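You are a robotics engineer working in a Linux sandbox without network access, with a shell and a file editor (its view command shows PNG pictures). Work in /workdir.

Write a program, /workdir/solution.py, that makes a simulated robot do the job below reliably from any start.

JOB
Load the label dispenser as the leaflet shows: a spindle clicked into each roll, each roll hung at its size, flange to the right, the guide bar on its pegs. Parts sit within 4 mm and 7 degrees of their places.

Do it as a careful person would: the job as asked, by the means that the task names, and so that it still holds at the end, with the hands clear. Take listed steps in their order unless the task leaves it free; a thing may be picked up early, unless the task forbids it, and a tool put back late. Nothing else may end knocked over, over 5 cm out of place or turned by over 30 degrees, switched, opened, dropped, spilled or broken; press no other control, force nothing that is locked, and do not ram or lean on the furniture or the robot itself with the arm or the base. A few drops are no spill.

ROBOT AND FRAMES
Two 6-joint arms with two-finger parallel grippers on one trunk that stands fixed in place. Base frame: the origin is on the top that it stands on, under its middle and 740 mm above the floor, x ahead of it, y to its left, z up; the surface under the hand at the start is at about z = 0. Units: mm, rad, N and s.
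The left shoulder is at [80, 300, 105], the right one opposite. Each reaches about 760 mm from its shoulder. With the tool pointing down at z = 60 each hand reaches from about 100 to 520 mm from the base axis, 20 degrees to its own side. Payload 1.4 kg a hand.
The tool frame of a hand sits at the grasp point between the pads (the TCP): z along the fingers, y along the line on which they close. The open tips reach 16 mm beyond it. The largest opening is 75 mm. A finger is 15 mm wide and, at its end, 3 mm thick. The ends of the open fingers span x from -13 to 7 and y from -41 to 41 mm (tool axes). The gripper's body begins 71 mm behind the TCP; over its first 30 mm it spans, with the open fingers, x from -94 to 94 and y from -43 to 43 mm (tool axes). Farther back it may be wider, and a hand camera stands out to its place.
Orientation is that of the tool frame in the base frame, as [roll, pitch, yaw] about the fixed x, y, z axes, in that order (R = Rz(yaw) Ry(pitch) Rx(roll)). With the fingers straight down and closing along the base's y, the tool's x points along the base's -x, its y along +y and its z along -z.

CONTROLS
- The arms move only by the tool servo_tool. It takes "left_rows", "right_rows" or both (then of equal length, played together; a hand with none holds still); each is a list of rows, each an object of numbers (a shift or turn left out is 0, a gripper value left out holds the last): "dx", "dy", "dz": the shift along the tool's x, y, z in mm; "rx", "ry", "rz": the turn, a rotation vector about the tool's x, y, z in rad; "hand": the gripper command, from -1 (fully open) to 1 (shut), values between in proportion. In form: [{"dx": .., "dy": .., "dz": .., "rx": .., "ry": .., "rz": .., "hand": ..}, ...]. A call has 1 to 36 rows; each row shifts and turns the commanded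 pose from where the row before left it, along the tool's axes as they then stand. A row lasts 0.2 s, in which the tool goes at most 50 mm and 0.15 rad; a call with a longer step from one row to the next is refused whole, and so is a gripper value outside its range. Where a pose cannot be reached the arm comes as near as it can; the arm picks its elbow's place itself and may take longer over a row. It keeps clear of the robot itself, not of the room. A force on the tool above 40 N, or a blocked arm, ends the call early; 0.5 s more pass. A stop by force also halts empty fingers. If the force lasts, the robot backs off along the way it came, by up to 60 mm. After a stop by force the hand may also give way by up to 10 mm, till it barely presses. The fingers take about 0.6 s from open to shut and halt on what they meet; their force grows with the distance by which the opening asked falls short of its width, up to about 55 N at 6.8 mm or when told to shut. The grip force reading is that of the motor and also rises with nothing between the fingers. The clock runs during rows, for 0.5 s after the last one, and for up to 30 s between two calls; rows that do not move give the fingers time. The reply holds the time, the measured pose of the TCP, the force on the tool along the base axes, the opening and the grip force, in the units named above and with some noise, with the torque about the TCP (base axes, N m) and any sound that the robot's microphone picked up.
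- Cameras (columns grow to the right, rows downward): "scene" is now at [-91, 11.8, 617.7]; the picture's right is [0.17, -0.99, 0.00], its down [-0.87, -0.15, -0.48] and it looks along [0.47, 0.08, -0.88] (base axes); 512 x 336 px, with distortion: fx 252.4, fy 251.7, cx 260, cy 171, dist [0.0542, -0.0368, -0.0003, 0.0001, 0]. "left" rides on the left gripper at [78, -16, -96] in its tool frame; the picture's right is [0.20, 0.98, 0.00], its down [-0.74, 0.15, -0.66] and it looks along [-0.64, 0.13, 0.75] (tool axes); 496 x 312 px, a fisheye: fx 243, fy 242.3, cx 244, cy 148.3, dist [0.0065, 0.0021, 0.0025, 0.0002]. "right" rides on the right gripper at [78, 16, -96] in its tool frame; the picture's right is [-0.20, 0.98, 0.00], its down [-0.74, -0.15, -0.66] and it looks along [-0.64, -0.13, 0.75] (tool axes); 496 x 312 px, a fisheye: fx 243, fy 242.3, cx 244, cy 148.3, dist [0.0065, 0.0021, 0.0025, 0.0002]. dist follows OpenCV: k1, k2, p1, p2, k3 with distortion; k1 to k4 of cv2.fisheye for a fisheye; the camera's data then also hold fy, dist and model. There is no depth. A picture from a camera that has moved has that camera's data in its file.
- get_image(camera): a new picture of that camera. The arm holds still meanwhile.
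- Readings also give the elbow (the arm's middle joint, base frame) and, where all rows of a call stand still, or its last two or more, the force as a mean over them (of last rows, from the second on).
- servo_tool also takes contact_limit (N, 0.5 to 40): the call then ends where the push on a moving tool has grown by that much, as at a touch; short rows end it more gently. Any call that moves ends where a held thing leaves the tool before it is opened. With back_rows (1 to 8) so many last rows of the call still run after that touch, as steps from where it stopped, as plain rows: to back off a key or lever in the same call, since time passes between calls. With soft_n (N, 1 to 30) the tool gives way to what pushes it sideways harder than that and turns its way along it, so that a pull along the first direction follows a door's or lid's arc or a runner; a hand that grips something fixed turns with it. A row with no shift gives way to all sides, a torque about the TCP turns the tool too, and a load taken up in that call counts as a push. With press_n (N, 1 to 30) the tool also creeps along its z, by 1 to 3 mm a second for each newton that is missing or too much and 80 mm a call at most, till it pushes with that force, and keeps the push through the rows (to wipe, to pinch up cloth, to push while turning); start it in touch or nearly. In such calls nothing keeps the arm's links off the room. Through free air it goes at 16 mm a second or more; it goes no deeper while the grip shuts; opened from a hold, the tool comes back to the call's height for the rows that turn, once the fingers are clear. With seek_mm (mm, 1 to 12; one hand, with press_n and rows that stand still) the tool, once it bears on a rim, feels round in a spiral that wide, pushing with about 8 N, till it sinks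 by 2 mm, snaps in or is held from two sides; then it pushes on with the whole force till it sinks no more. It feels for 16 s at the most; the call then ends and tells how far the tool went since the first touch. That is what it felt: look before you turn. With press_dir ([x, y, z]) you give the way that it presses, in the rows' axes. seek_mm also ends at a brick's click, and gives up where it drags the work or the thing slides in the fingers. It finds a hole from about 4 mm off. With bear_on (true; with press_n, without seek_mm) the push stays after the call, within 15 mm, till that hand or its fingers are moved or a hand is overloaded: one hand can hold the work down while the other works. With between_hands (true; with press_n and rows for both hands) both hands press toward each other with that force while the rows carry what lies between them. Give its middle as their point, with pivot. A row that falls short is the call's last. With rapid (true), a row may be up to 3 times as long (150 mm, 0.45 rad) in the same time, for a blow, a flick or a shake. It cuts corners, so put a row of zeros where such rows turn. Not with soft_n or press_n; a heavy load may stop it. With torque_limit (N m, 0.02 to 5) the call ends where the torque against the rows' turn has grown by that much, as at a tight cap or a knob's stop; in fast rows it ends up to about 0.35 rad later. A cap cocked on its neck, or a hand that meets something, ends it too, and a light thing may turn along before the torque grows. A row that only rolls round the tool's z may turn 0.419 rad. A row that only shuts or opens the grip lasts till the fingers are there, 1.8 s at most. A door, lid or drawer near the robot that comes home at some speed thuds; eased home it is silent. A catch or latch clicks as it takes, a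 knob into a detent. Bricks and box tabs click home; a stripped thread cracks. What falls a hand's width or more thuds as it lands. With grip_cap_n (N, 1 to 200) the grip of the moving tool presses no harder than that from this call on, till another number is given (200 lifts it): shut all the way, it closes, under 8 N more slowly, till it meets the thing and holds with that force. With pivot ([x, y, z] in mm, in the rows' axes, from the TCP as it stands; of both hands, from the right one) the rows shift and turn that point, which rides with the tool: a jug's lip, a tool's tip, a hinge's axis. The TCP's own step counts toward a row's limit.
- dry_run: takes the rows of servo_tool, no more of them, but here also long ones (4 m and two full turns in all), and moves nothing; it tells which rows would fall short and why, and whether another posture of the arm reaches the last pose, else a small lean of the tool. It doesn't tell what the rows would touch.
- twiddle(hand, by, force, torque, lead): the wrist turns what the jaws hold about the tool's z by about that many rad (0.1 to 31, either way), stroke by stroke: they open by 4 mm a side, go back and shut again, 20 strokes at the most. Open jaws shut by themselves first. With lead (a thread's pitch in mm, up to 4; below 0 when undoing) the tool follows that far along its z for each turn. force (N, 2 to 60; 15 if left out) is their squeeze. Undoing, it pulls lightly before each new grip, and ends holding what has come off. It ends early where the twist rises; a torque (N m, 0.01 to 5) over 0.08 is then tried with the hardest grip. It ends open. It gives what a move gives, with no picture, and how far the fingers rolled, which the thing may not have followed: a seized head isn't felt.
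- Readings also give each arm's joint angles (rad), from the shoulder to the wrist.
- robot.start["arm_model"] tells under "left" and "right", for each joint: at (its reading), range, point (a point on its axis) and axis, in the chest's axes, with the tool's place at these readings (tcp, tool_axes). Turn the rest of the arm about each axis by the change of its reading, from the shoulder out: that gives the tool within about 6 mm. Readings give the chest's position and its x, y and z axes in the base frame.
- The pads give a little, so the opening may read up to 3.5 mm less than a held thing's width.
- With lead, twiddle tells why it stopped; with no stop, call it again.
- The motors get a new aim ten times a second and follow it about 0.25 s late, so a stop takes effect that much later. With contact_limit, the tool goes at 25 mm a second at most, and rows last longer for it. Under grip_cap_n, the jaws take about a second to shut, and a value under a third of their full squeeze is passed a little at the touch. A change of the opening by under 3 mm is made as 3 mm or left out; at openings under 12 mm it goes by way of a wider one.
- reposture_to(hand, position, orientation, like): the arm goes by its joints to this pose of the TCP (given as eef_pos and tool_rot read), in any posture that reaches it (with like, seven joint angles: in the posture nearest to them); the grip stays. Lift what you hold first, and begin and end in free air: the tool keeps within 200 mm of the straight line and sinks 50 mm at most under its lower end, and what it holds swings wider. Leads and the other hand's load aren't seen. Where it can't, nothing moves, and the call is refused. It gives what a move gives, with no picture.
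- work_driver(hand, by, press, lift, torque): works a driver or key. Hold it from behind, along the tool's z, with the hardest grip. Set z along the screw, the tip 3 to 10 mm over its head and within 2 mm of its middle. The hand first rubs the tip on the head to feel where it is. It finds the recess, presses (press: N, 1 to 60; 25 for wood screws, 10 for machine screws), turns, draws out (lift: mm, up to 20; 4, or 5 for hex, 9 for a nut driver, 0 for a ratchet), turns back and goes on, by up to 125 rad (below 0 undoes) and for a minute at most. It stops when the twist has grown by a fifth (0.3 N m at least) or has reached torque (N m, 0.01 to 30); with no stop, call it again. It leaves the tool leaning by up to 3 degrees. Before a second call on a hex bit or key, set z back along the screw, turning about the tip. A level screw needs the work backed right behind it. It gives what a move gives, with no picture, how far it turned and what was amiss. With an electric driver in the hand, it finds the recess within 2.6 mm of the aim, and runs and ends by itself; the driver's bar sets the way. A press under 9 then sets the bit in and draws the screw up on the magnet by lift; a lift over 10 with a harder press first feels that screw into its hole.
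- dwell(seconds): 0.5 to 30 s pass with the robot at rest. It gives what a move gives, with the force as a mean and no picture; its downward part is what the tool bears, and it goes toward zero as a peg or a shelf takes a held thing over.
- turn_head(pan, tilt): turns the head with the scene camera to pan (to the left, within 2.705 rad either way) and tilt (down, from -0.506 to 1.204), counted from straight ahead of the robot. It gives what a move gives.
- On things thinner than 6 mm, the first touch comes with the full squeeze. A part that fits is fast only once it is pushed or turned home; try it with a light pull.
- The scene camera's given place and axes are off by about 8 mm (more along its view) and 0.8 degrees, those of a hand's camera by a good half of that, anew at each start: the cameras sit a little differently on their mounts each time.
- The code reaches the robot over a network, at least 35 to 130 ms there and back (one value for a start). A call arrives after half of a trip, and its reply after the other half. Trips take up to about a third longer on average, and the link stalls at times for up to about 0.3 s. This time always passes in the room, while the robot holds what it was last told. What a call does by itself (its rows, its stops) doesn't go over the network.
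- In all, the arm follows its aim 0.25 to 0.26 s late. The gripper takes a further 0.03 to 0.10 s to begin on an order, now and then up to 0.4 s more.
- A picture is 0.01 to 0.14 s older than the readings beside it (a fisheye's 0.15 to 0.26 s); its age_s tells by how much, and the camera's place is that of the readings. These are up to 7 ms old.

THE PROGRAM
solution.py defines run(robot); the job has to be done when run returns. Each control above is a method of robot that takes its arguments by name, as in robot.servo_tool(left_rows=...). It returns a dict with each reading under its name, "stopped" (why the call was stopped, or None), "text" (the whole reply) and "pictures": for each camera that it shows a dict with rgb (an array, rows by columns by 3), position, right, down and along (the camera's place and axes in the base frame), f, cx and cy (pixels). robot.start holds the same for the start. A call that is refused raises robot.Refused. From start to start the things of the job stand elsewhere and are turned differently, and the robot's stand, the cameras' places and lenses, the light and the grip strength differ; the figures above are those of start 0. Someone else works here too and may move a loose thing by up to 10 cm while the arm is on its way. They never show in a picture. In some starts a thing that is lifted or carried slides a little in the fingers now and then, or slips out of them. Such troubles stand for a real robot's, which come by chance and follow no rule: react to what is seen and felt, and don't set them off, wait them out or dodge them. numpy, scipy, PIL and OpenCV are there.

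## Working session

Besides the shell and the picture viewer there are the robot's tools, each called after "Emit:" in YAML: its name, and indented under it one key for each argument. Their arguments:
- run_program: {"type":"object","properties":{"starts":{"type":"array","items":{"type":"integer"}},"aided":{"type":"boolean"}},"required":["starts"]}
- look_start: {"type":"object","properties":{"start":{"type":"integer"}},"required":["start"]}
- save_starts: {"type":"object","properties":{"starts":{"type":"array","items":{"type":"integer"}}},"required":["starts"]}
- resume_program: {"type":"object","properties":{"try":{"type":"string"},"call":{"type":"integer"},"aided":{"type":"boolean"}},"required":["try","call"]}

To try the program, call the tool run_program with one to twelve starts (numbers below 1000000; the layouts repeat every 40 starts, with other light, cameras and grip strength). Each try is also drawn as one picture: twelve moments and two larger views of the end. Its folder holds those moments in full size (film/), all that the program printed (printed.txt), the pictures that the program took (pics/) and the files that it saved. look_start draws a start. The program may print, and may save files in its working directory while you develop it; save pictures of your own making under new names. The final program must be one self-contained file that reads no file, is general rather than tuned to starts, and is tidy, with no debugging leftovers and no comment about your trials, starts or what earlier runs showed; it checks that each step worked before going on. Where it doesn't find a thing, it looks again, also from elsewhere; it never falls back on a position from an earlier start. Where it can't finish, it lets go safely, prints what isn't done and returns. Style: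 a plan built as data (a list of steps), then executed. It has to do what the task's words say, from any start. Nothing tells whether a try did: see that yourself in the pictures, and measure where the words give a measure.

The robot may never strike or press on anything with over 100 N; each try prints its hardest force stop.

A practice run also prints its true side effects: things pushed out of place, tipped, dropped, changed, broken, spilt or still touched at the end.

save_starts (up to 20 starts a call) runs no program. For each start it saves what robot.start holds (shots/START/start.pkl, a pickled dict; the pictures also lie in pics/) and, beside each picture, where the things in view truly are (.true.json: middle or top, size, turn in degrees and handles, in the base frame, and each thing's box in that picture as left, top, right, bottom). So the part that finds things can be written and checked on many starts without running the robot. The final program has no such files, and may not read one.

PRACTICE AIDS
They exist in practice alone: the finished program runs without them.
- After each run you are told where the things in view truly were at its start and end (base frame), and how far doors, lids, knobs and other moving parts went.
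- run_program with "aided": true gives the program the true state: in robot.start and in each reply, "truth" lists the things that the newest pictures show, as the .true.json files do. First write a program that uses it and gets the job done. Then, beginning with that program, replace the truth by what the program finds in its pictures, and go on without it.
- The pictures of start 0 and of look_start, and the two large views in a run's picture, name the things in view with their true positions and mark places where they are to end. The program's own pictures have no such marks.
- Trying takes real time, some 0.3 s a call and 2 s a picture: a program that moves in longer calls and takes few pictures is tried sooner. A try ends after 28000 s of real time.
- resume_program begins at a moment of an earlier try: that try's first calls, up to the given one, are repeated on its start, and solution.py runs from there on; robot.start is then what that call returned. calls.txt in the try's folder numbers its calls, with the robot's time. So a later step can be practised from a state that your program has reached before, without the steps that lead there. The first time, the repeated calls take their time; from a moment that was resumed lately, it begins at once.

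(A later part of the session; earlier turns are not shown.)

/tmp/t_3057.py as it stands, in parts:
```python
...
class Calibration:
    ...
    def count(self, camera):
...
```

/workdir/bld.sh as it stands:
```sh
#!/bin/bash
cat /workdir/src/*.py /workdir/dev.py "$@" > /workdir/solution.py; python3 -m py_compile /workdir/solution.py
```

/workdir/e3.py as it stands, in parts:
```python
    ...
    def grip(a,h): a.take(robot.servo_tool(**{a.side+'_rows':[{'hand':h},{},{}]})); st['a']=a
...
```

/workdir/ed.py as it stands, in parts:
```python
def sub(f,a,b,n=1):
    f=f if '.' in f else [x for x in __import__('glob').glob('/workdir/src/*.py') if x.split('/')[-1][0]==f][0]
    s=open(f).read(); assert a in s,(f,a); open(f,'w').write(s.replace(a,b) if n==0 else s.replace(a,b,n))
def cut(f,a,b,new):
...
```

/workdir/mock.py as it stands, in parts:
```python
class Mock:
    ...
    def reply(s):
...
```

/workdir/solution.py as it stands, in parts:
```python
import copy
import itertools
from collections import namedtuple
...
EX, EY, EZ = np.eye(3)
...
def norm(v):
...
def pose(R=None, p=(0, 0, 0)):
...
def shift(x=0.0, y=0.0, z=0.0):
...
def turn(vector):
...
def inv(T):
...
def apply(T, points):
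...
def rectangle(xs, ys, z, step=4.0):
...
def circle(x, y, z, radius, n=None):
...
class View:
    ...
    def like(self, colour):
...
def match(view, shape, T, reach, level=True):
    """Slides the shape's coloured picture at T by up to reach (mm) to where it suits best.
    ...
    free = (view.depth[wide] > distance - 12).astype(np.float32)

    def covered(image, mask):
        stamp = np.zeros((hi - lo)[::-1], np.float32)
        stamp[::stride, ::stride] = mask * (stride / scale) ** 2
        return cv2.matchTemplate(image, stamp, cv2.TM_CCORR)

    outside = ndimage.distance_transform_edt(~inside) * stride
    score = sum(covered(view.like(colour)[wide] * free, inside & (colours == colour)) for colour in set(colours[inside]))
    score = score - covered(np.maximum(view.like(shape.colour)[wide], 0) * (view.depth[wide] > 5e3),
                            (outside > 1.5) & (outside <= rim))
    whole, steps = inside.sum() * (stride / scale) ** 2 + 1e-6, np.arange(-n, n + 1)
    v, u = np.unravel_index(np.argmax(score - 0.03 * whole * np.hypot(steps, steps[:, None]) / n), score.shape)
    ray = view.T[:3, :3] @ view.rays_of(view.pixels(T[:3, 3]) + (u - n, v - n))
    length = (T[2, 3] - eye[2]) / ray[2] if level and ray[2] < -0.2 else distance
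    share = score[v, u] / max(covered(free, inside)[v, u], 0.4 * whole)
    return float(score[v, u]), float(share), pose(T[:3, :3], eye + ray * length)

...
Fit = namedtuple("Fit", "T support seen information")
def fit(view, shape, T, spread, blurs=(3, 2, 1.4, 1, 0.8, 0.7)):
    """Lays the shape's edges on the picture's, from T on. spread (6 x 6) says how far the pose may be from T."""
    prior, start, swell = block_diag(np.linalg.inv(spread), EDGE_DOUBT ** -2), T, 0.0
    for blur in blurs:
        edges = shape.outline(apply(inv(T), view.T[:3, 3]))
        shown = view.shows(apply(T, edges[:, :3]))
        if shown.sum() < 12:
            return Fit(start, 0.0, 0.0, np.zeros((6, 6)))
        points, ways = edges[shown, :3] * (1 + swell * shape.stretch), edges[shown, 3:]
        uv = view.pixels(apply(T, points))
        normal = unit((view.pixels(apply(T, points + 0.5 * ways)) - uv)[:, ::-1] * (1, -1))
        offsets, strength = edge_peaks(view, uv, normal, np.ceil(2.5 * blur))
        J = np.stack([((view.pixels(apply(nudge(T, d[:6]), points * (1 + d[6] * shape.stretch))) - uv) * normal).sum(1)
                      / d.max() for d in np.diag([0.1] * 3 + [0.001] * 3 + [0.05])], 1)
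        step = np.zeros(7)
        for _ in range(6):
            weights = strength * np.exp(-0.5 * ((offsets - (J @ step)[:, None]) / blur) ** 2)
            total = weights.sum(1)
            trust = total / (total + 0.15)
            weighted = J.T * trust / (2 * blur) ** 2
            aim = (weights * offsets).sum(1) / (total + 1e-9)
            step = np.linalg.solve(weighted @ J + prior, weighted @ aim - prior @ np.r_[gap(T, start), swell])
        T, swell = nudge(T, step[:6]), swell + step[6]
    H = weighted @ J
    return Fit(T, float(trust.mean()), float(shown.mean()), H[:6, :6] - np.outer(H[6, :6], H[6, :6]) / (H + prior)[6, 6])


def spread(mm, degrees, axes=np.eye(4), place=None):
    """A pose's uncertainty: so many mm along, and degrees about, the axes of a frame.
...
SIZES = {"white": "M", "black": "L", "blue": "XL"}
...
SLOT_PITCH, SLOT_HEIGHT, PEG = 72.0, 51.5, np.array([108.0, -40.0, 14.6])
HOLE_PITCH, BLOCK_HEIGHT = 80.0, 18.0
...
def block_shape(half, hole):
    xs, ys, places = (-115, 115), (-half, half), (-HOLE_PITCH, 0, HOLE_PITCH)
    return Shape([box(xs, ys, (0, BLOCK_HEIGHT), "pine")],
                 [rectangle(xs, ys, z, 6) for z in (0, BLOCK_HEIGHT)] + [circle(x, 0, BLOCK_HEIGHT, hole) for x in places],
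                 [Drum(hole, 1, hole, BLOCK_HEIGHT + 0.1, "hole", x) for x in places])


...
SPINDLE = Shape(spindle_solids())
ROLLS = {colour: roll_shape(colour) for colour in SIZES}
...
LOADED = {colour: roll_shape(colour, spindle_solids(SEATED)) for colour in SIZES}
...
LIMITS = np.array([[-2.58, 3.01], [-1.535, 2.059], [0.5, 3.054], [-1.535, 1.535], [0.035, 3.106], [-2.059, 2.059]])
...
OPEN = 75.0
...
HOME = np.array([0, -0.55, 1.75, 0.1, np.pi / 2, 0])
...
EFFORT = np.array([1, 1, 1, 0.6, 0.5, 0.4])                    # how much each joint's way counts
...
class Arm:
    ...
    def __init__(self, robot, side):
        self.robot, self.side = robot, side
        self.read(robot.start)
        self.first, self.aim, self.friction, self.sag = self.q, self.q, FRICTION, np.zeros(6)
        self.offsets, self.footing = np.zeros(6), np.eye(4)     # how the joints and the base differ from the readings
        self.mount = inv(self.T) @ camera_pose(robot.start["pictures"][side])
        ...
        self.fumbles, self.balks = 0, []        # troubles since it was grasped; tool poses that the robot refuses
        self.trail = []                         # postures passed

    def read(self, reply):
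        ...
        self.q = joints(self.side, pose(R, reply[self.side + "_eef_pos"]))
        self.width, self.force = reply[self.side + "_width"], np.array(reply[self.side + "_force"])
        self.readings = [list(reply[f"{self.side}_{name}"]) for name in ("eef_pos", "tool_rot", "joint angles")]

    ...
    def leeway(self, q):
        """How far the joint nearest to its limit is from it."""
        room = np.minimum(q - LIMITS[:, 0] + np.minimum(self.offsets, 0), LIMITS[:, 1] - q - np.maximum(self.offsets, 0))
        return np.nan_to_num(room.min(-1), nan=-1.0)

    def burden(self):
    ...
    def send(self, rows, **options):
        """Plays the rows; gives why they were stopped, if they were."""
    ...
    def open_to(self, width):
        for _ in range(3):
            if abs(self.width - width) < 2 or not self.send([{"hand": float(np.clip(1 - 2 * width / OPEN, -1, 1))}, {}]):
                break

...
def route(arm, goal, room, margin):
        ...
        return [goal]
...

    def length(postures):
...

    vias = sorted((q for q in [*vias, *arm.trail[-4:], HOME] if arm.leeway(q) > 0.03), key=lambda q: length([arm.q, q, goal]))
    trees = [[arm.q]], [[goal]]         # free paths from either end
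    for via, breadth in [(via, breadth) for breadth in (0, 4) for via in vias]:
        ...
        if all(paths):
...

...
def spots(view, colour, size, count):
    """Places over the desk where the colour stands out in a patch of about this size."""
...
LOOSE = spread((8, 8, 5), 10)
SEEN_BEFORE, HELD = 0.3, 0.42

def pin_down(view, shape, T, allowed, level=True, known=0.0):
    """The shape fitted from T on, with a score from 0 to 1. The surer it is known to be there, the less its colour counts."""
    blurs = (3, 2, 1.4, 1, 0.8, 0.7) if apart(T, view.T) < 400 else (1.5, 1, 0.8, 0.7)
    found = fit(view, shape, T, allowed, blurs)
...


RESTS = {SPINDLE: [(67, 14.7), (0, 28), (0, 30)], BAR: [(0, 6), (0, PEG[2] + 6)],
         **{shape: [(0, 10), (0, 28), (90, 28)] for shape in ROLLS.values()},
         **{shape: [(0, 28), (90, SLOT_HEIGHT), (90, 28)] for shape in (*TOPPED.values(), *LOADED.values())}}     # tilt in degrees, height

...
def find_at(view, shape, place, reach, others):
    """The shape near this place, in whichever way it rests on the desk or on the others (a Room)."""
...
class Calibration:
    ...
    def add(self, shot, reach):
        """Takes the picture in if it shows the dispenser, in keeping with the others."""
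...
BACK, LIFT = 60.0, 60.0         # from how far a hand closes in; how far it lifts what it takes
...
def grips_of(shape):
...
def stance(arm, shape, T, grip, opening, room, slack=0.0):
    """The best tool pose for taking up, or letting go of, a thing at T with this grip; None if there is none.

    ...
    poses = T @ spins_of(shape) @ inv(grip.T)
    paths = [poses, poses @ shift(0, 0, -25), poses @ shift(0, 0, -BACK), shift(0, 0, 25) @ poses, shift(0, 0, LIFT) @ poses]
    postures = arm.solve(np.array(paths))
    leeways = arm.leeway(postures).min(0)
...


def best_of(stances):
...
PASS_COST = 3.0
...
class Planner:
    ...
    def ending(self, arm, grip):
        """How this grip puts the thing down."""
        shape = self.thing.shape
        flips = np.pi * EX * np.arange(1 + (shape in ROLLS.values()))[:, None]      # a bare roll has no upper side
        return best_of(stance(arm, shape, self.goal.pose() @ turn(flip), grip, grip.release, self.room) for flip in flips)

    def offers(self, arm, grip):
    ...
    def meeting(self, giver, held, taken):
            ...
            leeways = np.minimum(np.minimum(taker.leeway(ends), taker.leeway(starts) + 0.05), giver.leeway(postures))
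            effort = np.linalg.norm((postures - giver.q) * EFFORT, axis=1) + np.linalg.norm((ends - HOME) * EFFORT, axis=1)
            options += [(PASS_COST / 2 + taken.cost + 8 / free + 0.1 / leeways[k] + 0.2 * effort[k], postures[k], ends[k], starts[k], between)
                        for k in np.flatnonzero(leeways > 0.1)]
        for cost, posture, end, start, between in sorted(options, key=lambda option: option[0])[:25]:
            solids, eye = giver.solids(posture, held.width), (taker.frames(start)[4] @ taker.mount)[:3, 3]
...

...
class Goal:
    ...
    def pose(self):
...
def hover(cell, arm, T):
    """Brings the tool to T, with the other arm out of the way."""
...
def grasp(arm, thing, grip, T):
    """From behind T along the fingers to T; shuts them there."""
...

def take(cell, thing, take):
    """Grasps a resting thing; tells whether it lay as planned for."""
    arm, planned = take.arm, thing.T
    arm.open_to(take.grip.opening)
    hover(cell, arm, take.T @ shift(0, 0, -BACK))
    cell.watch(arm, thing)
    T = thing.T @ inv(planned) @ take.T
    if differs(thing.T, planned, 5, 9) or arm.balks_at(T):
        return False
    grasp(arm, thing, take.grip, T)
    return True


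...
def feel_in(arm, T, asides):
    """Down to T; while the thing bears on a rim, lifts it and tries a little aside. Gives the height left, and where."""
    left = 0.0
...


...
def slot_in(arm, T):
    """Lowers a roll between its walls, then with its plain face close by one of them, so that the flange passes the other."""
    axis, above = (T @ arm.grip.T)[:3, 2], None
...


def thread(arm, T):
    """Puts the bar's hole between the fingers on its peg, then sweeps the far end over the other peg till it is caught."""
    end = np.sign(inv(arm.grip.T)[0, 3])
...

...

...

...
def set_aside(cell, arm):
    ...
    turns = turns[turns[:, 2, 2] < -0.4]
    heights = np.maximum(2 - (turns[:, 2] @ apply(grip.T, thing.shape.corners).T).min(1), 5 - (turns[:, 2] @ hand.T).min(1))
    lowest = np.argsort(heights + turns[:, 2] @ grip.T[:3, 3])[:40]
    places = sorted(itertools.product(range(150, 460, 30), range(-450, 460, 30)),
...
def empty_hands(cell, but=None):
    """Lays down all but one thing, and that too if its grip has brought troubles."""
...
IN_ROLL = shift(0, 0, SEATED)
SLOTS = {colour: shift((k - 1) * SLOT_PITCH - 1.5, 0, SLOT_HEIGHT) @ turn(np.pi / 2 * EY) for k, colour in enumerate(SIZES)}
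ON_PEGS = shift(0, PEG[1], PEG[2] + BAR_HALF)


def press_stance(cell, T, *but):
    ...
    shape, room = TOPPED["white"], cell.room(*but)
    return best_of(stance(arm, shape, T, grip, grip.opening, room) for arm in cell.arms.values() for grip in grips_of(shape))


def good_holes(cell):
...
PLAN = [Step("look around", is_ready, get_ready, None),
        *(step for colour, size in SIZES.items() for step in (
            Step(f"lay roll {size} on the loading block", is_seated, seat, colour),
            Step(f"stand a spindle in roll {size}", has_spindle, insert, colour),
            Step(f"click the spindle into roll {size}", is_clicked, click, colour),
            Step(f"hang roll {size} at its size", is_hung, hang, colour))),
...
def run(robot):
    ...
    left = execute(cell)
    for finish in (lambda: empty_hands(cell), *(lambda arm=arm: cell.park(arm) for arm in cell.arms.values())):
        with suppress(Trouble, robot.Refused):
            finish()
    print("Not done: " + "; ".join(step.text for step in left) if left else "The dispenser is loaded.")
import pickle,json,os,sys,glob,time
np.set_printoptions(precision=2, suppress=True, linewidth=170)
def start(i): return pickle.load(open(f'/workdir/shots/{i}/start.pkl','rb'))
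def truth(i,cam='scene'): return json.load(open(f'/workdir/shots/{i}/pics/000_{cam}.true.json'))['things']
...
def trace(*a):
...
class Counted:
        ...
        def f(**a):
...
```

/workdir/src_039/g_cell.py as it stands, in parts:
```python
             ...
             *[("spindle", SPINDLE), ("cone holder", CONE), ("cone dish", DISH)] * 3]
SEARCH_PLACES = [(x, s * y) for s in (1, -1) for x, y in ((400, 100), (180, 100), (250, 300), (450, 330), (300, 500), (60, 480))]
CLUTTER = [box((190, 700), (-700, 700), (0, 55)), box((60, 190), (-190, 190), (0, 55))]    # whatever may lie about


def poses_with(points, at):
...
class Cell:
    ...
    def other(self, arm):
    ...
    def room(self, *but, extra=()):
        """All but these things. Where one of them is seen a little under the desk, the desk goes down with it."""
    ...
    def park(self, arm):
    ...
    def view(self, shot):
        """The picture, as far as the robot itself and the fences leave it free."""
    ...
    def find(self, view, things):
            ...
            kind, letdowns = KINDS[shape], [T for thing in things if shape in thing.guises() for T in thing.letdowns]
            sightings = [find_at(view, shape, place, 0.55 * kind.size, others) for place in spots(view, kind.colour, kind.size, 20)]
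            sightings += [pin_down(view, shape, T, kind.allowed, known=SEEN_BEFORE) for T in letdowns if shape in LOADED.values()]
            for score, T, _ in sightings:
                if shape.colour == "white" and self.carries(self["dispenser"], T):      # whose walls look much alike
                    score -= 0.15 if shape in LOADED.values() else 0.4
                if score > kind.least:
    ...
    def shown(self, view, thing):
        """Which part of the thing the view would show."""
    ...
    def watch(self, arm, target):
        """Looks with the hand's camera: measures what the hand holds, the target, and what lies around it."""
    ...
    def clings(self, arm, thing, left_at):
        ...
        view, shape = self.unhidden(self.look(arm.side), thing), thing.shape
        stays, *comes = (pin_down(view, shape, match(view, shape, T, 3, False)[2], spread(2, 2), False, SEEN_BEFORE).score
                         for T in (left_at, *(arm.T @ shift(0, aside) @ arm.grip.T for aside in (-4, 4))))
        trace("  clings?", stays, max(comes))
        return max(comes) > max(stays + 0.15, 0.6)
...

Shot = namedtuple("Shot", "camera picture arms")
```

```bash
cd /workdir; cat > x.py <<'EOF'
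from ed import *
sub('b','''    score = sum(covered(view.like(colour)[wide] * free, inside & (colours == colour)) for colour in set(colours[inside]))
''','''    score = sum(covered(view.like(c)[wide] * free, inside & (colours == c)) for c in set(colours[inside]))
''')
sub('b','''    return Fit(T, float(trust.mean()), float(shown.mean()), H[:6, :6] - np.outer(H[6, :6], H[6, :6]) / (H + prior)[6, 6])
''','''    information = H[:6, :6] - np.outer(H[6, :6], H[6, :6]) / (H + prior)[6, 6]
    return Fit(T, float(trust.mean()), float(shown.mean()), information)
''')
sub('c','''                 [rectangle(xs, ys, z, 6) for z in (0, BLOCK_HEIGHT)] + [circle(x, 0, BLOCK_HEIGHT, hole) for x in places],
''','''                 [rectangle(xs, ys, z, 6) for z in (0, BLOCK_HEIGHT)]
                 + [circle(x, 0, BLOCK_HEIGHT, hole) for x in places],
''')
sub('e','''        room = np.minimum(q - LIMITS[:, 0] + np.minimum(self.offsets, 0), LIMITS[:, 1] - q - np.maximum(self.offsets, 0))
        return np.nan_to_num(room.min(-1), nan=-1.0)
''','''        low, high = LIMITS[:, 0] - np.minimum(self.offsets, 0), LIMITS[:, 1] - np.maximum(self.offsets, 0)
        return np.nan_to_num(np.minimum(q - low, high - q).min(-1), nan=-1.0)
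''')
sub('e','''        for _ in range(3):
            if abs(self.width - width) < 2 or not self.send([{"hand": float(np.clip(1 - 2 * width / OPEN, -1, 1))}, {}]):
''','''        rows = [{"hand": float(np.clip(1 - 2 * width / OPEN, -1, 1))}, {}]
        for _ in range(3):
            if abs(self.width - width) < 2 or not self.send(rows):
''')
sub('e','''    vias = sorted((q for q in [*vias, *arm.trail[-4:], HOME] if arm.leeway(q) > 0.03), key=lambda q: length([arm.q, q, goal]))
''','''    vias = [q for q in [*vias, *arm.trail[-4:], HOME] if arm.leeway(q) > 0.03]
    vias.sort(key=lambda q: length([arm.q, q, goal]))
''')
sub('f','''    """The shape fitted from T on, with a score from 0 to 1. The surer it is known to be there, the less its colour counts."""
''','''    """The shape fitted from T on, scored from 0 to 1. The surer it is known to be there, the less its colour counts."""
''')
sub('f','''RESTS = {SPINDLE''','''# The ways in which things rest: the tilt of the axis in degrees, and the height of the middle.
RESTS = {SPINDLE''')
sub('f','''}}     # tilt in degrees, height''','''}}''')
sub('f','''SEEN_BEFORE, HELD = 0.3, 0.42''','''SEEN_BEFORE, HELD = 0.3, 0.42       # how surely such a thing is known to be there''')
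sub('g','''SEARCH_PLACES = [(x, s * y) for s in (1, -1) for x, y in ((400, 100), (180, 100), (250, 300), (450, 330), (300, 500), (60, 480))]
''','''SEARCH_PLACES = [(x, s * y) for s in (1, -1)
                 for x, y in ((400, 100), (180, 100), (250, 300), (450, 330), (300, 500), (60, 480))]
''')
sub('g','''    # whatever may lie about
''','''    # whatever may lie about
Shot = namedtuple("Shot", "camera picture arms")
''')
cut('g','''\n\nShot = namedtuple("Shot", "camera picture arms")\n\n''',None,'\n\n')
sub('g','''            sightings = [find_at(view, shape, place, 0.55 * kind.size, others) for place in spots(view, kind.colour, kind.size, 20)]
            sightings += [pin_down(view, shape, T, kind.allowed, known=SEEN_BEFORE) for T in letdowns if shape in LOADED.values()]
''','''            sightings = [find_at(view, shape, place, 0.55 * kind.size, others)
                         for place in spots(view, kind.colour, kind.size, 20)]
            if shape in LOADED.values():
                sightings += [pin_down(view, shape, T, kind.allowed, known=SEEN_BEFORE) for T in letdowns]
''')
sub('g','''        stays, *comes = (pin_down(view, shape, match(view, shape, T, 3, False)[2], spread(2, 2), False, SEEN_BEFORE).score
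                         for T in (left_at, *(arm.T @ shift(0, aside) @ arm.grip.T for aside in (-4, 4))))
''','''        guesses = [left_at] + [arm.T @ shift(0, aside) @ arm.grip.T for aside in (-4, 4)]
        guesses = [match(view, shape, T, 3, False)[2] for T in guesses]
        stays, *comes = (pin_down(view, shape, T, spread(2, 2), False, SEEN_BEFORE).score for T in guesses)
''')
sub('i','''    paths = [poses, poses @ shift(0, 0, -25), poses @ shift(0, 0, -BACK), shift(0, 0, 25) @ poses, shift(0, 0, LIFT) @ poses]
''','''    paths = [poses @ shift(0, 0, -back) for back in (0, 25, BACK)] + [shift(0, 0, up) @ poses for up in (25, LIFT)]
''')
sub('i','''        shape = self.thing.shape
        flips = np.pi * EX * np.arange(1 + (shape in ROLLS.values()))[:, None]      # a bare roll has no upper side
        return best_of(stance(arm, shape, self.goal.pose() @ turn(flip), grip, grip.release, self.room) for flip in flips)
''','''        shape, poses = self.thing.shape, [self.goal.pose()]
        if shape in ROLLS.values():         # a bare roll has no upper side
            poses.append(poses[0] @ turn(np.pi * EX))
        return best_of(stance(arm, shape, T, grip, grip.release, self.room) for T in poses)
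''')
sub('i','''            effort = np.linalg.norm((postures - giver.q) * EFFORT, axis=1) + np.linalg.norm((ends - HOME) * EFFORT, axis=1)
            options += [(PASS_COST / 2 + taken.cost + 8 / free + 0.1 / leeways[k] + 0.2 * effort[k], postures[k], ends[k], starts[k], between)
                        for k in np.flatnonzero(leeways > 0.1)]
''','''            effort = sum(np.linalg.norm(way * EFFORT, axis=1) for way in (postures - giver.q, ends - HOME))
            costs = PASS_COST / 2 + taken.cost + 8 / free + 0.1 / np.maximum(leeways, 0.1) + 0.2 * effort
            options += [(costs[k], postures[k], ends[k], starts[k], between) for k in np.flatnonzero(leeways > 0.1)]
''')
sub('j','''    """Down to T; while the thing bears on a rim, lifts it and tries a little aside. Gives the height left, and where."""''',
'''    """Down to T; while the thing bears on a rim, lifts it and tries a little aside. Gives the height left and where."""''')
sub('j','''    """Lowers a roll between its walls, then with its plain face close by one of them, so that the flange passes the other."""''',
'''    """Lowers a roll between its walls, then with its plain face close by one, so that the flange passes the other."""''')
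sub('j','''    """Puts the bar's hole between the fingers on its peg, then sweeps the far end over the other peg till it is caught."""''',
'''    """Puts the bar's hole between the fingers on its peg, then sweeps the far end over the other till it is caught."""''')
sub('j','''    heights = np.maximum(2 - (turns[:, 2] @ apply(grip.T, thing.shape.corners).T).min(1), 5 - (turns[:, 2] @ hand.T).min(1))
''','''    corners = apply(grip.T, thing.shape.corners)
    heights = np.maximum(2 - (turns[:, 2] @ corners.T).min(1), 5 - (turns[:, 2] @ hand.T).min(1))
''')
sub('j','''def take(cell, thing, take):
    """Grasps a resting thing; tells whether it lay as planned for."""
    arm, planned = take.arm, thing.T
    arm.open_to(take.grip.opening)
    hover(cell, arm, take.T @ shift(0, 0, -BACK))
    cell.watch(arm, thing)
    T = thing.T @ inv(planned) @ take.T
''','''def take(cell, thing, way):
    """Grasps a resting thing in this way (a stance); tells whether it lay as planned for."""
    arm, planned = way.arm, thing.T
    arm.open_to(way.grip.opening)
    hover(cell, arm, way.T @ shift(0, 0, -BACK))
    cell.watch(arm, thing)
    T = thing.T @ inv(planned) @ way.T
''')
sub('j','grasp(arm, thing, take.grip, T)','grasp(arm, thing, way.grip, T)')
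sub('k','''SLOTS = {colour: shift((k - 1) * SLOT_PITCH - 1.5, 0, SLOT_HEIGHT) @ turn(np.pi / 2 * EY) for k, colour in enumerate(SIZES)}
''','''SLOTS = {colour: shift((k - 1) * SLOT_PITCH - 1.5, 0, SLOT_HEIGHT) @ turn(np.pi / 2 * EY)
         for k, colour in enumerate(SIZES)}
''')
sub('k','''    return best_of(stance(arm, shape, T, grip, grip.opening, room) for arm in cell.arms.values() for grip in grips_of(shape))
''','''    return best_of(stance(arm, shape, T, grip, grip.opening, room)
                   for arm in cell.arms.values() for grip in grips_of(shape))
''')
sub('k','''    for finish in (lambda: empty_hands(cell), *(lambda arm=arm: cell.park(arm) for arm in cell.arms.values())):
        with suppress(Trouble, robot.Refused):
            finish()
''','''    with suppress(Trouble, robot.Refused):
        empty_hands(cell)
    for arm in cell.arms.values():
        with suppress(Trouble, robot.Refused):
            cell.park(arm)
''')
sub('e','''        self.width, self.force = reply[self.side + "_width"], np.array(reply[self.side + "_force"])
''','''        self.width = reply[self.side + "_width"]
        self.force = np.array(reply[self.side + "_force"])  # trace(
''')
sub('e','''        self.trail = []                         # postures passed
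''','''        self.trail, self.heard = [], ""         # postures passed; the robot's words on the last move
''')
sub('a','import copy\n','''"""Loads the label dispenser: a spindle clicked into each roll, each roll hung at its size, the guide bar on its pegs.

PLAN, at the end of this file, lists the steps in the leaflet's order, each with a test of whether it is done. The
robot first learns how its joints and cameras err, by looking at the dispenser from many sides. From then on it finds
and measures things by fitting their shapes to its pictures: before it grasps them, in the hand, and once they are set
down. Where one hand cannot bring a thing into the pose that it needs, it passes it to the other.
"""
import copy
''')
EOF
python3 x.py
cat > fin.py <<'EOF'
import glob,re,ast,builtins,symtable
s=''.join(open(f).read() for f in sorted(glob.glob('/workdir/src/*.py')))
s=''.join(l for l in s.splitlines(True) if 'trace(' not in l)
s=re.sub(r'\n{4,}','\n\n\n',s).rstrip('\n')+'\n'
open('/workdir/solution.py','w').write(s); open('/workdir/final.py','w').write(s)
t=ast.parse(s); top=symtable.symtable(s,'s','exec')
defined={x.get_name() for x in top.get_symbols() if x.is_assigned() or x.is_imported() or x.is_namespace()}
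used=set()
def walk(tb):
    for x in tb.get_symbols():
        if x.is_global() and x.is_referenced(): used.add(x.get_name())
        elif tb.get_type()=='function' and x.is_local() and not x.is_referenced() and not x.get_name().startswith(('_','.')) and not any(x.get_name() in [y.get_name() for y in c.get_symbols()] for c in tb.get_children()): print('unused local',tb.get_name(),x.get_name())
    for c in tb.get_children(): walk(c)
walk(top)
print('undefined',used-defined-set(dir(builtins)))
print('unused',defined-used)
attrs=[n for n in ast.walk(t) if isinstance(n,ast.Attribute)]
loaded={n.attr for n in attrs if isinstance(n.ctx,ast.Load)}
print('attrs never read',{n.attr for n in attrs}-loaded)
print('methods unused',{f.name for c in ast.walk(t) if isinstance(c,ast.ClassDef) for f in c.body if isinstance(f,ast.FunctionDef)}-loaded)
print('long',[i+1 for i,l in enumerate(s.split('\n')) if len(l)>120], 'lines',s.count('\n'))
for i,l in enumerate(s.split('\n')):
    if re.match(r'(def |class |@|# ----)',l) and i>3:
        L=s.split('\n')
        if not (L[i-1]=='' and L[i-2]=='') and not L[i-1].startswith('@') and not L[i-2].startswith('# ---'): print('blank',i+1,l)
EOF
python3 fin.py; tail -5 src/g_cell.py | cat -A | tail -5
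```

```text
unused local chain step
unused local rectangle xs
unused local rectangle ys
unused local rectangle z
unused local flanks cosine
unused local outline eye
unused local lambda light
unused local lambda light
unused local lambda light
unused local lambda light
unused local lambda light
unused local lambda b
unused local lambda light
unused local lambda a
unused local lambda b
unused local match local
unused local spindle_solids z
unused local block_shape hole
unused local dispenser_shape s
unused local finger side
unused local hand_limbs T
unused local hand_limbs width
unused local crowding near
unused local carried grip
unused local route breadth
unused local route tree
unused local yaws part
unused local lying but
unused local viewpoints self
unused local carries self
unused local find others
unused local catch T
unused local misses places
unused local calibrate toured
unused local ways_to_take chance
unused local offers self
unused local offers grip
unused local meeting costs
unused local good_holes small
undefined set()
unused {'finger', 'SLOT_HEIGHT', 'run', 'roll_shape'}
attrs never read set()
methods unused {'__getitem__'}
long [] lines 2070
                self.inspect(thing)$
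                return True$
        return False$
$
$
```

Emit:
run_program:
  starts: [48,49,50,51,52,53,54,55,56,57]
  aided: false

```text
start 48: the program ran to its end; ended at 976 s after 594 calls; force stops 0; side effects: none; picture: runs/040_start48/film.png
truly, at the start (base frame, mm): dispenser base middle [299.0, 48.0, 32.0], turned -89.0 degrees; label roll middle [353.0, 331.0, 10.0], turned -60.0 degrees; label roll middle [426.0, 222.0, 28.0], turned 59.0 degrees; label roll middle [246.0, 274.0, 28.0], turned -16.0 degrees; guide bar middle [137.0, 51.0, 6.0], turned -54.0 degrees; roll spindle middle [197.0, -153.0, 28.0], turned 81.0 degrees; roll spindle middle [276.0, -166.0, 28.0], turned 81.0 degrees; roll spindle middle [430.0, -28.0, 15.0], turned -36.0 degrees; cone holder middle [400.0, -322.0, 21.0], turned -90.0 degrees; cone holder middle [315.0, -322.0, 21.0], turned -90.0 degrees; loading block middle [341.0, 247.0, 9.0], turned -92.0 degrees; cone dish middle [399.0, -405.0, 6.0], turned -90.0 degrees; cone dish middle [307.0, -405.0, 6.0], turned -90.0 degrees; cone holder middle [230.0, -322.0, 21.0], turned -90.0 degrees; spindle block middle [276.0, -166.0, 9.0], turned -99.0 degrees; cone dish middle [215.0, -405.0, 6.0], turned -90.0 degrees
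truly, at the end (base frame, mm): dispenser base middle [299.0, 48.0, 32.0], turned -89.0 degrees; label roll middle [310.0, 121.0, 52.0], turned -179.0 degrees; label roll middle [311.0, 51.0, 52.0], turned 1.0 degrees; label roll middle [312.0, -23.0, 52.0], turned 1.0 degrees; guide bar middle [271.0, 48.0, 21.0], turned -89.0 degrees; roll spindle middle [312.0, -25.0, 52.0], turned -179.0 degrees; roll spindle middle [311.0, 49.0, 52.0], turned 1.0 degrees; roll spindle middle [310.0, 120.0, 52.0], turned 1.0 degrees
hang roll M at its size: the white roll stops 34 mm above its place
The dispenser is loaded.

start 49: the program ran to its end; ended at 860 s after 555 calls; force stops 0; side effects: none; picture: runs/040_start49/film.png
truly, at the start (base frame, mm): dispenser base middle [382.0, 24.0, 32.0], turned 101.0 degrees; label roll middle [275.0, 220.0, 28.0], turned -20.0 degrees; label roll middle [413.0, 210.0, 25.0], turned -18.0 degrees; label roll middle [239.0, 324.0, 10.0], turned -3.0 degrees; guide bar middle [140.0, 57.0, 6.0], turned -67.0 degrees; roll spindle middle [245.0, -4.0, 15.0], turned 84.0 degrees; roll spindle middle [293.0, -166.0, 28.0], turned 93.0 degrees; roll spindle middle [372.0, -162.0, 28.0], turned 93.0 degrees; cone holder middle [400.0, -322.0, 21.0], turned -90.0 degrees; cone holder middle [315.0, -322.0, 21.0], turned -90.0 degrees; loading block middle [311.0, 245.0, 9.0], turned -87.0 degrees; cone dish middle [399.0, -405.0, 6.0], turned -90.0 degrees; cone dish middle [307.0, -405.0, 6.0], turned -90.0 degrees; cone holder middle [230.0, -322.0, 21.0], turned -90.0 degrees; spindle block middle [293.0, -166.0, 9.0], turned -87.0 degrees; cone dish middle [215.0, -405.0, 6.0], turned -90.0 degrees
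truly, at the end (base frame, mm): dispenser base middle [382.0, 24.0, 32.0], turned 101.0 degrees; label roll middle [385.0, -51.0, 52.0], turned -169.0 degrees; label roll middle [371.0, 20.0, 52.0], turned 11.0 degrees; label roll middle [356.0, 90.0, 52.0], turned -170.0 degrees; guide bar middle [410.0, 29.0, 21.0], turned -79.0 degrees; roll spindle middle [384.0, -50.0, 52.0], turned -169.0 degrees; roll spindle middle [371.0, 21.0, 52.0], turned -169.0 degrees; roll spindle middle [356.0, 91.0, 52.0], turned 10.0 degrees
The dispenser is loaded.

start 50: the program ran to its end; ended at 940 s after 568 calls; force stops 0; side effects: none; picture: runs/040_start50/film.png
truly, at the start (base frame, mm): dispenser base middle [308.0, -78.0, 32.0], turned -90.0 degrees; label roll middle [244.0, 197.0, 28.0], turned -75.0 degrees; label roll middle [371.0, 171.0, 19.0], turned -48.0 degrees; label roll middle [142.0, 160.0, 28.0], turned 48.0 degrees; guide bar middle [191.0, -27.0, 6.0], turned -84.0 degrees; roll spindle middle [264.0, -362.0, 15.0], turned -93.0 degrees; roll spindle middle [361.0, -353.0, 15.0], turned -109.0 degrees; roll spindle middle [472.0, -316.0, 15.0], turned 19.0 degrees; spindle block middle [310.0, -250.0, 9.0], turned -90.0 degrees; cone holder middle [400.0, -422.0, 21.0], turned -90.0 degrees; cone holder middle [315.0, -422.0, 21.0], turned -90.0 degrees; loading block middle [244.0, 197.0, 9.0], turned -75.0 degrees; cone holder middle [230.0, -422.0, 21.0], turned -90.0 degrees; cone dish middle [399.0, -505.0, 6.0], turned -90.0 degrees; cone dish middle [307.0, -505.0, 6.0], turned -90.0 degrees; label dispenser leaflet middle [574.0, -50.0, 133.0], turned -90.0 degrees
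truly, at the end (base frame, mm): dispenser base middle [308.0, -78.0, 32.0], turned -90.0 degrees; label roll middle [320.0, -5.0, 52.0], turned -180.0 degrees; label roll middle [321.0, -77.0, 52.0], turned 0.0 degrees; label roll middle [320.0, -149.0, 52.0], turned 0.0 degrees; guide bar middle [280.0, -78.0, 21.0], turned 90.0 degrees; roll spindle middle [321.0, -79.0, 52.0], turned 0.0 degrees; roll spindle middle [320.0, -150.0, 52.0], turned -180.0 degrees; roll spindle middle [320.0, -6.0, 52.0], turned 0.0 degrees
stand a spindle in roll XL: the right arm was stopped: stopped in row 5 (right hand): the held thing left the tool; the commanded pose is now the measured one
The dispenser is loaded.

start 51: the program ran to its end; ended at 1007 s after 623 calls; force stops 0; side effects: none; picture: runs/040_start51/film.png
truly, at the start (base frame, mm): dispenser base middle [274.0, 23.0, 32.0], turned -96.0 degrees; label roll middle [363.0, 322.0, 24.0], turned -80.0 degrees; label roll middle [405.0, 218.0, 10.0], turned -73.0 degrees; label roll middle [210.0, 329.0, 22.0], turned 140.0 degrees; guide bar middle [107.0, 63.0, 6.0], turned 91.0 degrees; roll spindle middle [226.0, -147.0, 28.0], turned 89.0 degrees; roll spindle middle [379.0, -245.0, 15.0], turned -178.0 degrees; roll spindle middle [386.0, -149.0, 28.0], turned 89.0 degrees; cone holder middle [400.0, -322.0, 21.0], turned -90.0 degrees; cone holder middle [315.0, -322.0, 21.0], turned -90.0 degrees; loading block middle [300.0, 281.0, 9.0], turned -91.0 degrees; cone dish middle [399.0, -405.0, 6.0], turned -90.0 degrees; cone dish middle [307.0, -405.0, 6.0], turned -90.0 degrees; cone holder middle [230.0, -322.0, 21.0], turned -90.0 degrees; spindle block middle [306.0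, -148.0, 9.0], turned -91.0 degrees; cone dish middle [215.0, -405.0, 6.0], turned -90.0 degrees
truly, at the end (base frame, mm): dispenser base middle [274.0, 23.0, 32.0], turned -96.0 degrees; label roll middle [294.0, 95.0, 52.0], turned 174.0 degrees; label roll middle [287.0, 24.0, 52.0], turned 174.0 degrees; label roll middle [279.0, -48.0, 52.0], turned 174.0 degrees; guide bar middle [247.0, 26.0, 21.0], turned -96.0 degrees; roll spindle middle [293.0, 93.0, 52.0], turned 174.0 degrees; roll spindle middle [279.0, -50.0, 52.0], turned -6.0 degrees; roll spindle middle [287.0, 22.0, 52.0], turned 174.0 degrees
hang roll M at its size: the white roll stops 36 mm above its place
The dispenser is loaded.

start 52: the program ran to its end; ended at 944 s after 577 calls; force stops 0; side effects: none; picture: runs/040_start52/film.png
truly, at the start (base frame, mm): dispenser base middle [294.0, -43.0, 32.0], turned -89.0 degrees; label roll middle [311.0, 209.0, 19.0], turned 151.0 degrees; label roll middle [429.0, 234.0, 10.0], turned 24.0 degrees; label roll middle [222.0, 238.0, 10.0], turned 23.0 degrees; guide bar middle [170.0, -44.0, 6.0], turned -71.0 degrees; roll spindle middle [223.0, -263.0, 28.0], turned 86.0 degrees; roll spindle middle [303.0, -269.0, 28.0], turned 86.0 degrees; roll spindle middle [388.0, -41.0, 15.0], turned 148.0 degrees; spindle block middle [303.0, -269.0, 9.0], turned -94.0 degrees; cone holder middle [400.0, -422.0, 21.0], turned -90.0 degrees; cone holder middle [315.0, -422.0, 21.0], turned -90.0 degrees; loading block middle [302.0, 149.0, 9.0], turned -88.0 degrees; cone holder middle [230.0, -422.0, 21.0], turned -90.0 degrees; cone dish middle [399.0, -505.0, 6.0], turned -90.0 degrees; cone dish middle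 [307.0, -505.0, 6.0], turned -90.0 degrees; label dispenser leaflet middle [546.0, -45.0, 133.0], turned -91.0 degrees
truly, at the end (base frame, mm): dispenser base middle [294.0, -43.0, 32.0], turned -89.0 degrees; label roll middle [304.0, 31.0, 52.0], turned 1.0 degrees; label roll middle [306.0, -41.0, 52.0], turned -179.0 degrees; label roll middle [308.0, -112.0, 52.0], turned 1.0 degrees; guide bar middle [266.0, -43.0, 21.0], turned -88.0 degrees; roll spindle middle [308.0, -114.0, 52.0], turned 1.0 degrees; roll spindle middle [306.0, -42.0, 52.0], turned 1.0 degrees; roll spindle middle [304.0, 30.0, 52.0], turned 1.0 degrees
The dispenser is loaded.

start 53: the program ran to its end; ended at 1327 s after 819 calls; force stops 0; side effects: none; picture: runs/040_start53/film.png
truly, at the start (base frame, mm): dispenser base middle [288.0, 50.0, 32.0], turned -90.0 degrees; label roll middle [319.0, 296.0, 28.0], turned -105.0 degrees; label roll middle [404.0, 168.0, 10.0], turned 162.0 degrees; label roll middle [240.0, 298.0, 28.0], turned 71.0 degrees; guide bar middle [110.0, 94.0, 6.0], turned -111.0 degrees; roll spindle middle [151.0, -117.0, 28.0], turned 89.0 degrees; roll spindle middle [378.0, -233.0, 15.0], turned -77.0 degrees; roll spindle middle [407.0, -113.0, 15.0], turned 10.0 degrees; cone holder middle [400.0, -322.0, 21.0], turned -90.0 degrees; loading block middle [319.0, 296.0, 9.0], turned -105.0 degrees; cone holder middle [315.0, -322.0, 21.0], turned -90.0 degrees; cone dish middle [399.0, -405.0, 6.0], turned -90.0 degrees; cone dish middle [307.0, -405.0, 6.0], turned -90.0 degrees; cone holder middle [230.0, -322.0, 21.0], turned -90.0 degrees; cone dish middle [215.0, -405.0, 6.0], turned -90.0 degrees; spindle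 block middle [231.0, -118.0, 9.0], turned -91.0 degrees
truly, at the end (base frame, mm): dispenser base middle [288.0, 50.0, 32.0], turned -90.0 degrees; label roll middle [300.0, 125.0, 52.0], turned 0.0 degrees; label roll middle [300.0, 52.0, 52.0], turned 0.0 degrees; label roll middle [301.0, -20.0, 52.0], turned 180.0 degrees; guide bar middle [260.0, 50.0, 21.0], turned -90.0 degrees; roll spindle middle [301.0, -21.0, 52.0], turned 0.0 degrees; roll spindle middle [300.0, 51.0, 52.0], turned 0.0 degrees; roll spindle middle [300.0, 124.0, 52.0], turned 180.0 degrees
stand a spindle in roll L: the spindle stops 10 mm above its place
stand a spindle in roll L: the spindle stops 13 mm above its place
put the guide bar on its pegs: the guide bar seems to lie where no grip serves
The dispenser is loaded.

start 54: the program ran to its end; ended at 1082 s after 596 calls; force stops 0; side effects: none; picture: runs/040_start54/film.png
truly, at the start (base frame, mm): dispenser base middle [276.0, -80.0, 32.0], turned -94.0 degrees; label roll middle [211.0, 113.0, 28.0], turned 175.0 degrees; label roll middle [387.0, 241.0, 10.0], turned 38.0 degrees; label roll middle [253.0, 236.0, 10.0], turned -45.0 degrees; guide bar middle [139.0, -58.0, 6.0], turned -112.0 degrees; roll spindle middle [196.0, -279.0, 28.0], turned 91.0 degrees; roll spindle middle [276.0, -278.0, 28.0], turned 91.0 degrees; roll spindle middle [418.0, -54.0, 15.0], turned 28.0 degrees; cone holder middle [400.0, -422.0, 21.0], turned -90.0 degrees; spindle block middle [276.0, -278.0, 9.0], turned -89.0 degrees; cone holder middle [315.0, -422.0, 21.0], turned -90.0 degrees; cone holder middle [230.0, -422.0, 21.0], turned -90.0 degrees; cone dish middle [399.0, -505.0, 6.0],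 turned -90.0 degrees; loading block middle [245.0, 136.0, 9.0], turned -85.0 degrees; cone dish middle [307.0, -505.0, 6.0], turned -90.0 degrees; cone dish middle [215.0, -505.0, 6.0], turned -90.0 degrees
truly, at the end (base frame, mm): dispenser base middle [276.0, -80.0, 32.0], turned -94.0 degrees; label roll middle [294.0, -7.0, 52.0], turned -4.0 degrees; label roll middle [289.0, -78.0, 52.0], turned 176.0 degrees; label roll middle [245.0, 135.0, 28.0], turned -142.0 degrees; guide bar middle [139.0, -58.0, 6.0], turned -112.0 degrees; roll spindle middle [196.0, -279.0, 28.0], turned 91.0 degrees; roll spindle middle [289.0, -80.0, 52.0], turned -4.0 degrees; roll spindle middle [294.0, -8.0, 52.0], turned 176.0 degrees
stand a spindle in roll XL: the spindle is not where it was
stand a spindle in roll XL: the spindle is not where it was
stand a spindle in roll XL: the spindle is not where it was
stand a spindle in roll XL: the spindle is not where it was
stand a spindle in roll XL: the spindle is not where it was
stand a spindle in roll XL: the spindle is not where it was
stand a spindle in roll XL: the spindle is not where it was
stand a spindle in roll XL: the spindle is not where it was
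stand a spindle in roll XL: the spindle is not where it was
stand a spindle in roll XL: the spindle is not where it was
stand a spindle in roll XL: the spindle is not where it was
stand a spindle in roll XL: the spindle is not where it was
stand a spindle in roll XL: the spindle is not where it was
stand a spindle in roll XL: the spindle is not where it was
stand a spindle in roll XL: the spindle is not where it was
Not done: lay roll XL on the loading block; stand a spindle in roll XL; click the spindle into roll XL; hang roll XL at its size; put the guide bar on its pegs; check the work, with the hands clear

start 55: the program ran to its end; ended at 1046 s after 654 calls; force stops 0; side effects: none; picture: runs/040_start55/film.png
truly, at the start (base frame, mm): dispenser base middle [280.0, 38.0, 32.0], turned -93.0 degrees; label roll middle [296.0, 340.0, 10.0], turned -148.0 degrees; label roll middle [356.0, 225.0, 28.0], turned -36.0 degrees; label roll middle [220.0, 227.0, 28.0], turned 39.0 degrees; guide bar middle [130.0, 6.0, 6.0], turned -89.0 degrees; roll spindle middle [147.0, -200.0, 28.0], turned 105.0 degrees; roll spindle middle [225.0, -180.0, 28.0], turned 105.0 degrees; roll spindle middle [421.0, -3.0, 15.0], turned -28.0 degrees; cone holder middle [400.0, -322.0, 21.0], turned -90.0 degrees; cone holder middle [315.0, -322.0, 21.0], turned -90.0 degrees; loading block middle [313.0, 248.0, 9.0], turned -93.0 degrees; cone dish middle [399.0, -405.0, 6.0], turned -90.0 degrees; cone dish middle [307.0, -405.0, 6.0], turned -90.0 degrees; cone holder middle [230.0, -322.0, 21.0], turned -90.0 degrees; spindle block middle [225.0, -180.0, 9.0], turned -75.0 degrees; cone dish middle [215.0, -405.0, 6.0], turned -90.0 degrees
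truly, at the end (base frame, mm): dispenser base middle [280.0, 38.0, 32.0], turned -93.0 degrees; label roll middle [295.0, 111.0, 52.0], turned -3.0 degrees; label roll middle [292.0, 41.0, 52.0], turned -3.0 degrees; label roll middle [289.0, -32.0, 52.0], turned 177.0 degrees; guide bar middle [252.0, 40.0, 21.0], turned -93.0 degrees; roll spindle middle [289.0, -34.0, 52.0], turned -3.0 degrees; roll spindle middle [292.0, 39.0, 52.0], turned -3.0 degrees; roll spindle middle [295.0, 109.0, 52.0], turned 177.0 degrees
put the guide bar on its pegs: the left arm was stopped: stopped in row 6 (left hand): the held thing left the tool; the commanded pose is now the measured one
The dispenser is loaded.

start 56: the program ran to its end; ended at 921 s after 565 calls; force stops 0; side effects: none; picture: runs/040_start56/film.png
truly, at the start (base frame, mm): dispenser base middle [288.0, -50.0, 32.0], turned -90.0 degrees; label roll middle [331.0, 136.0, 28.0], turned 16.0 degrees; label roll middle [384.0, 236.0, 10.0], turned 159.0 degrees; label roll middle [216.0, 243.0, 10.0], turned -54.0 degrees; guide bar middle [113.0, -51.0, 6.0], turned 85.0 degrees; roll spindle middle [222.0, -250.0, 28.0], turned 83.0 degrees; roll spindle middle [301.0, -260.0, 28.0], turned 83.0 degrees; roll spindle middle [416.0, -158.0, 15.0], turned -4.0 degrees; spindle block middle [301.0, -260.0, 9.0], turned -97.0 degrees; cone holder middle [400.0, -422.0, 21.0], turned -90.0 degrees; cone holder middle [315.0, -422.0, 21.0], turned -90.0 degrees; loading block middle [276.0, 148.0, 9.0], turned -91.0 degrees; cone holder middle [230.0, -422.0, 21.0], turned -90.0 degrees; cone dish middle [399.0, -505.0, 6.0], turned -90.0 degrees; cone dish middle [307.0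, -505.0, 6.0], turned -90.0 degrees; label dispenser leaflet middle [561.0, -54.0, 133.0], turned -91.0 degrees
truly, at the end (base frame, mm): dispenser base middle [287.0, -50.0, 32.0], turned -90.0 degrees; label roll middle [300.0, 22.0, 52.0], turned 0.0 degrees; label roll middle [300.0, -48.0, 52.0], turned 0.0 degrees; label roll middle [300.0, -122.0, 52.0], turned -180.0 degrees; guide bar middle [260.0, -50.0, 21.0], turned 90.0 degrees; roll spindle middle [300.0, -50.0, 52.0], turned 180.0 degrees; roll spindle middle [300.0, -123.0, 52.0], turned 0.0 degrees; roll spindle middle [300.0, 21.0, 52.0], turned 0.0 degrees
The dispenser is loaded.

start 57: the program ran to its end; ended at 940 s after 609 calls; force stops 0; side effects: none; picture: runs/040_start57/film.png
truly, at the start (base frame, mm): dispenser base middle [288.0, -67.0, 32.0], turned -96.0 degrees; label roll middle [335.0, 115.0, 25.0], turned -92.0 degrees; label roll middle [416.0, 155.0, 28.0], turned -134.0 degrees; label roll middle [229.0, 176.0, 23.0], turned -122.0 degrees; guide bar middle [142.0, -60.0, 6.0], turned -97.0 degrees; roll spindle middle [165.0, -237.0, 28.0], turned 88.0 degrees; roll spindle middle [245.0, -240.0, 28.0], turned 88.0 degrees; roll spindle middle [415.0, -63.0, 15.0], turned -19.0 degrees; cone holder middle [400.0, -422.0, 21.0], turned -90.0 degrees; cone holder middle [315.0, -422.0, 21.0], turned -90.0 degrees; spindle block middle [245.0, -240.0, 9.0], turned -92.0 degrees; loading block middle [317.0, 152.0, 9.0], turned -76.0 degrees; cone holder middle [230.0, -422.0, 21.0], turned -90.0 degrees; cone dish middle [399.0, -505.0, 6.0], turned -90.0 degrees; cone dish middle [307.0, -505.0, 6.0], turned -90.0 degrees; cone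 dish middle [215.0, -505.0, 6.0], turned -90.0 degrees
truly, at the end (base frame, mm): dispenser base middle [288.0, -67.0, 32.0], turned -96.0 degrees; label roll middle [307.0, 5.0, 52.0], turned -6.0 degrees; label roll middle [300.0, -66.0, 52.0], turned -6.0 degrees; label roll middle [294.0, -139.0, 52.0], turned -6.0 degrees; guide bar middle [260.0, -65.0, 21.0], turned -96.0 degrees; roll spindle middle [294.0, -141.0, 52.0], turned -6.0 degrees; roll spindle middle [300.0, -68.0, 52.0], turned -6.0 degrees; roll spindle middle [307.0, 4.0, 52.0], turned -6.0 degrees
The dispenser is loaded.
```

```bash
cd /workdir; ls runs/040_start54/pics | grep png | tail -40 | tr '\n' ' '; tail -30 runs/040_start54/calls.txt | cut -c1-150
```

```text
474_scene.png 477_left.png 481_right.png 486_scene.png 489_left.png 493_right.png 499_scene.png 502_left.png 506_right.png 512_scene.png 515_left.png 519_right.png 524_scene.png 527_left.png 531_right.png 537_scene.png 540_left.png 544_right.png 550_scene.png 553_left.png 557_right.png 562_scene.png 565_left.png 569_right.png 575_scene.png 578_left.png 582_right.png 588_scene.png 591_left.png 595_right.png 600_scene.png 603_left.png 607_right.png 613_scene.png 616_left.png 620_right.png 626_scene.png 629_left.png 633_right.png 638_scene.png 567 1016.6 s reposture_to
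568 1017.4 s reposture_to
569 1021.5 s servo_tool
570 1022.6 s dwell
571 1022.7 s get_image
572 1031.8 s servo_tool
573 1033.0 s dwell
574 1033.1 s get_image
575 1038.0 s servo_tool
576 1042.5 s servo_tool
577 1043.7 s dwell
578 1043.8 s get_image
579 1045.3 s dwell
580 1046.1 s reposture_to
581 1046.9 s reposture_to
582 1051.3 s servo_tool
583 1052.5 s dwell
584 1052.6 s get_image
585 1061.7 s servo_tool
586 1062.9 s dwell
587 1063.0 s get_image
588 1068.1 s servo_tool
589 1072.4 s servo_tool
590 1073.6 s dwell
591 1073.7 s get_image
592 1075.3 s dwell
593 1076.1 s reposture_to
594 1080.3 s servo_tool
595 1081.5 s dwell
596 1081.6 s get_image
```

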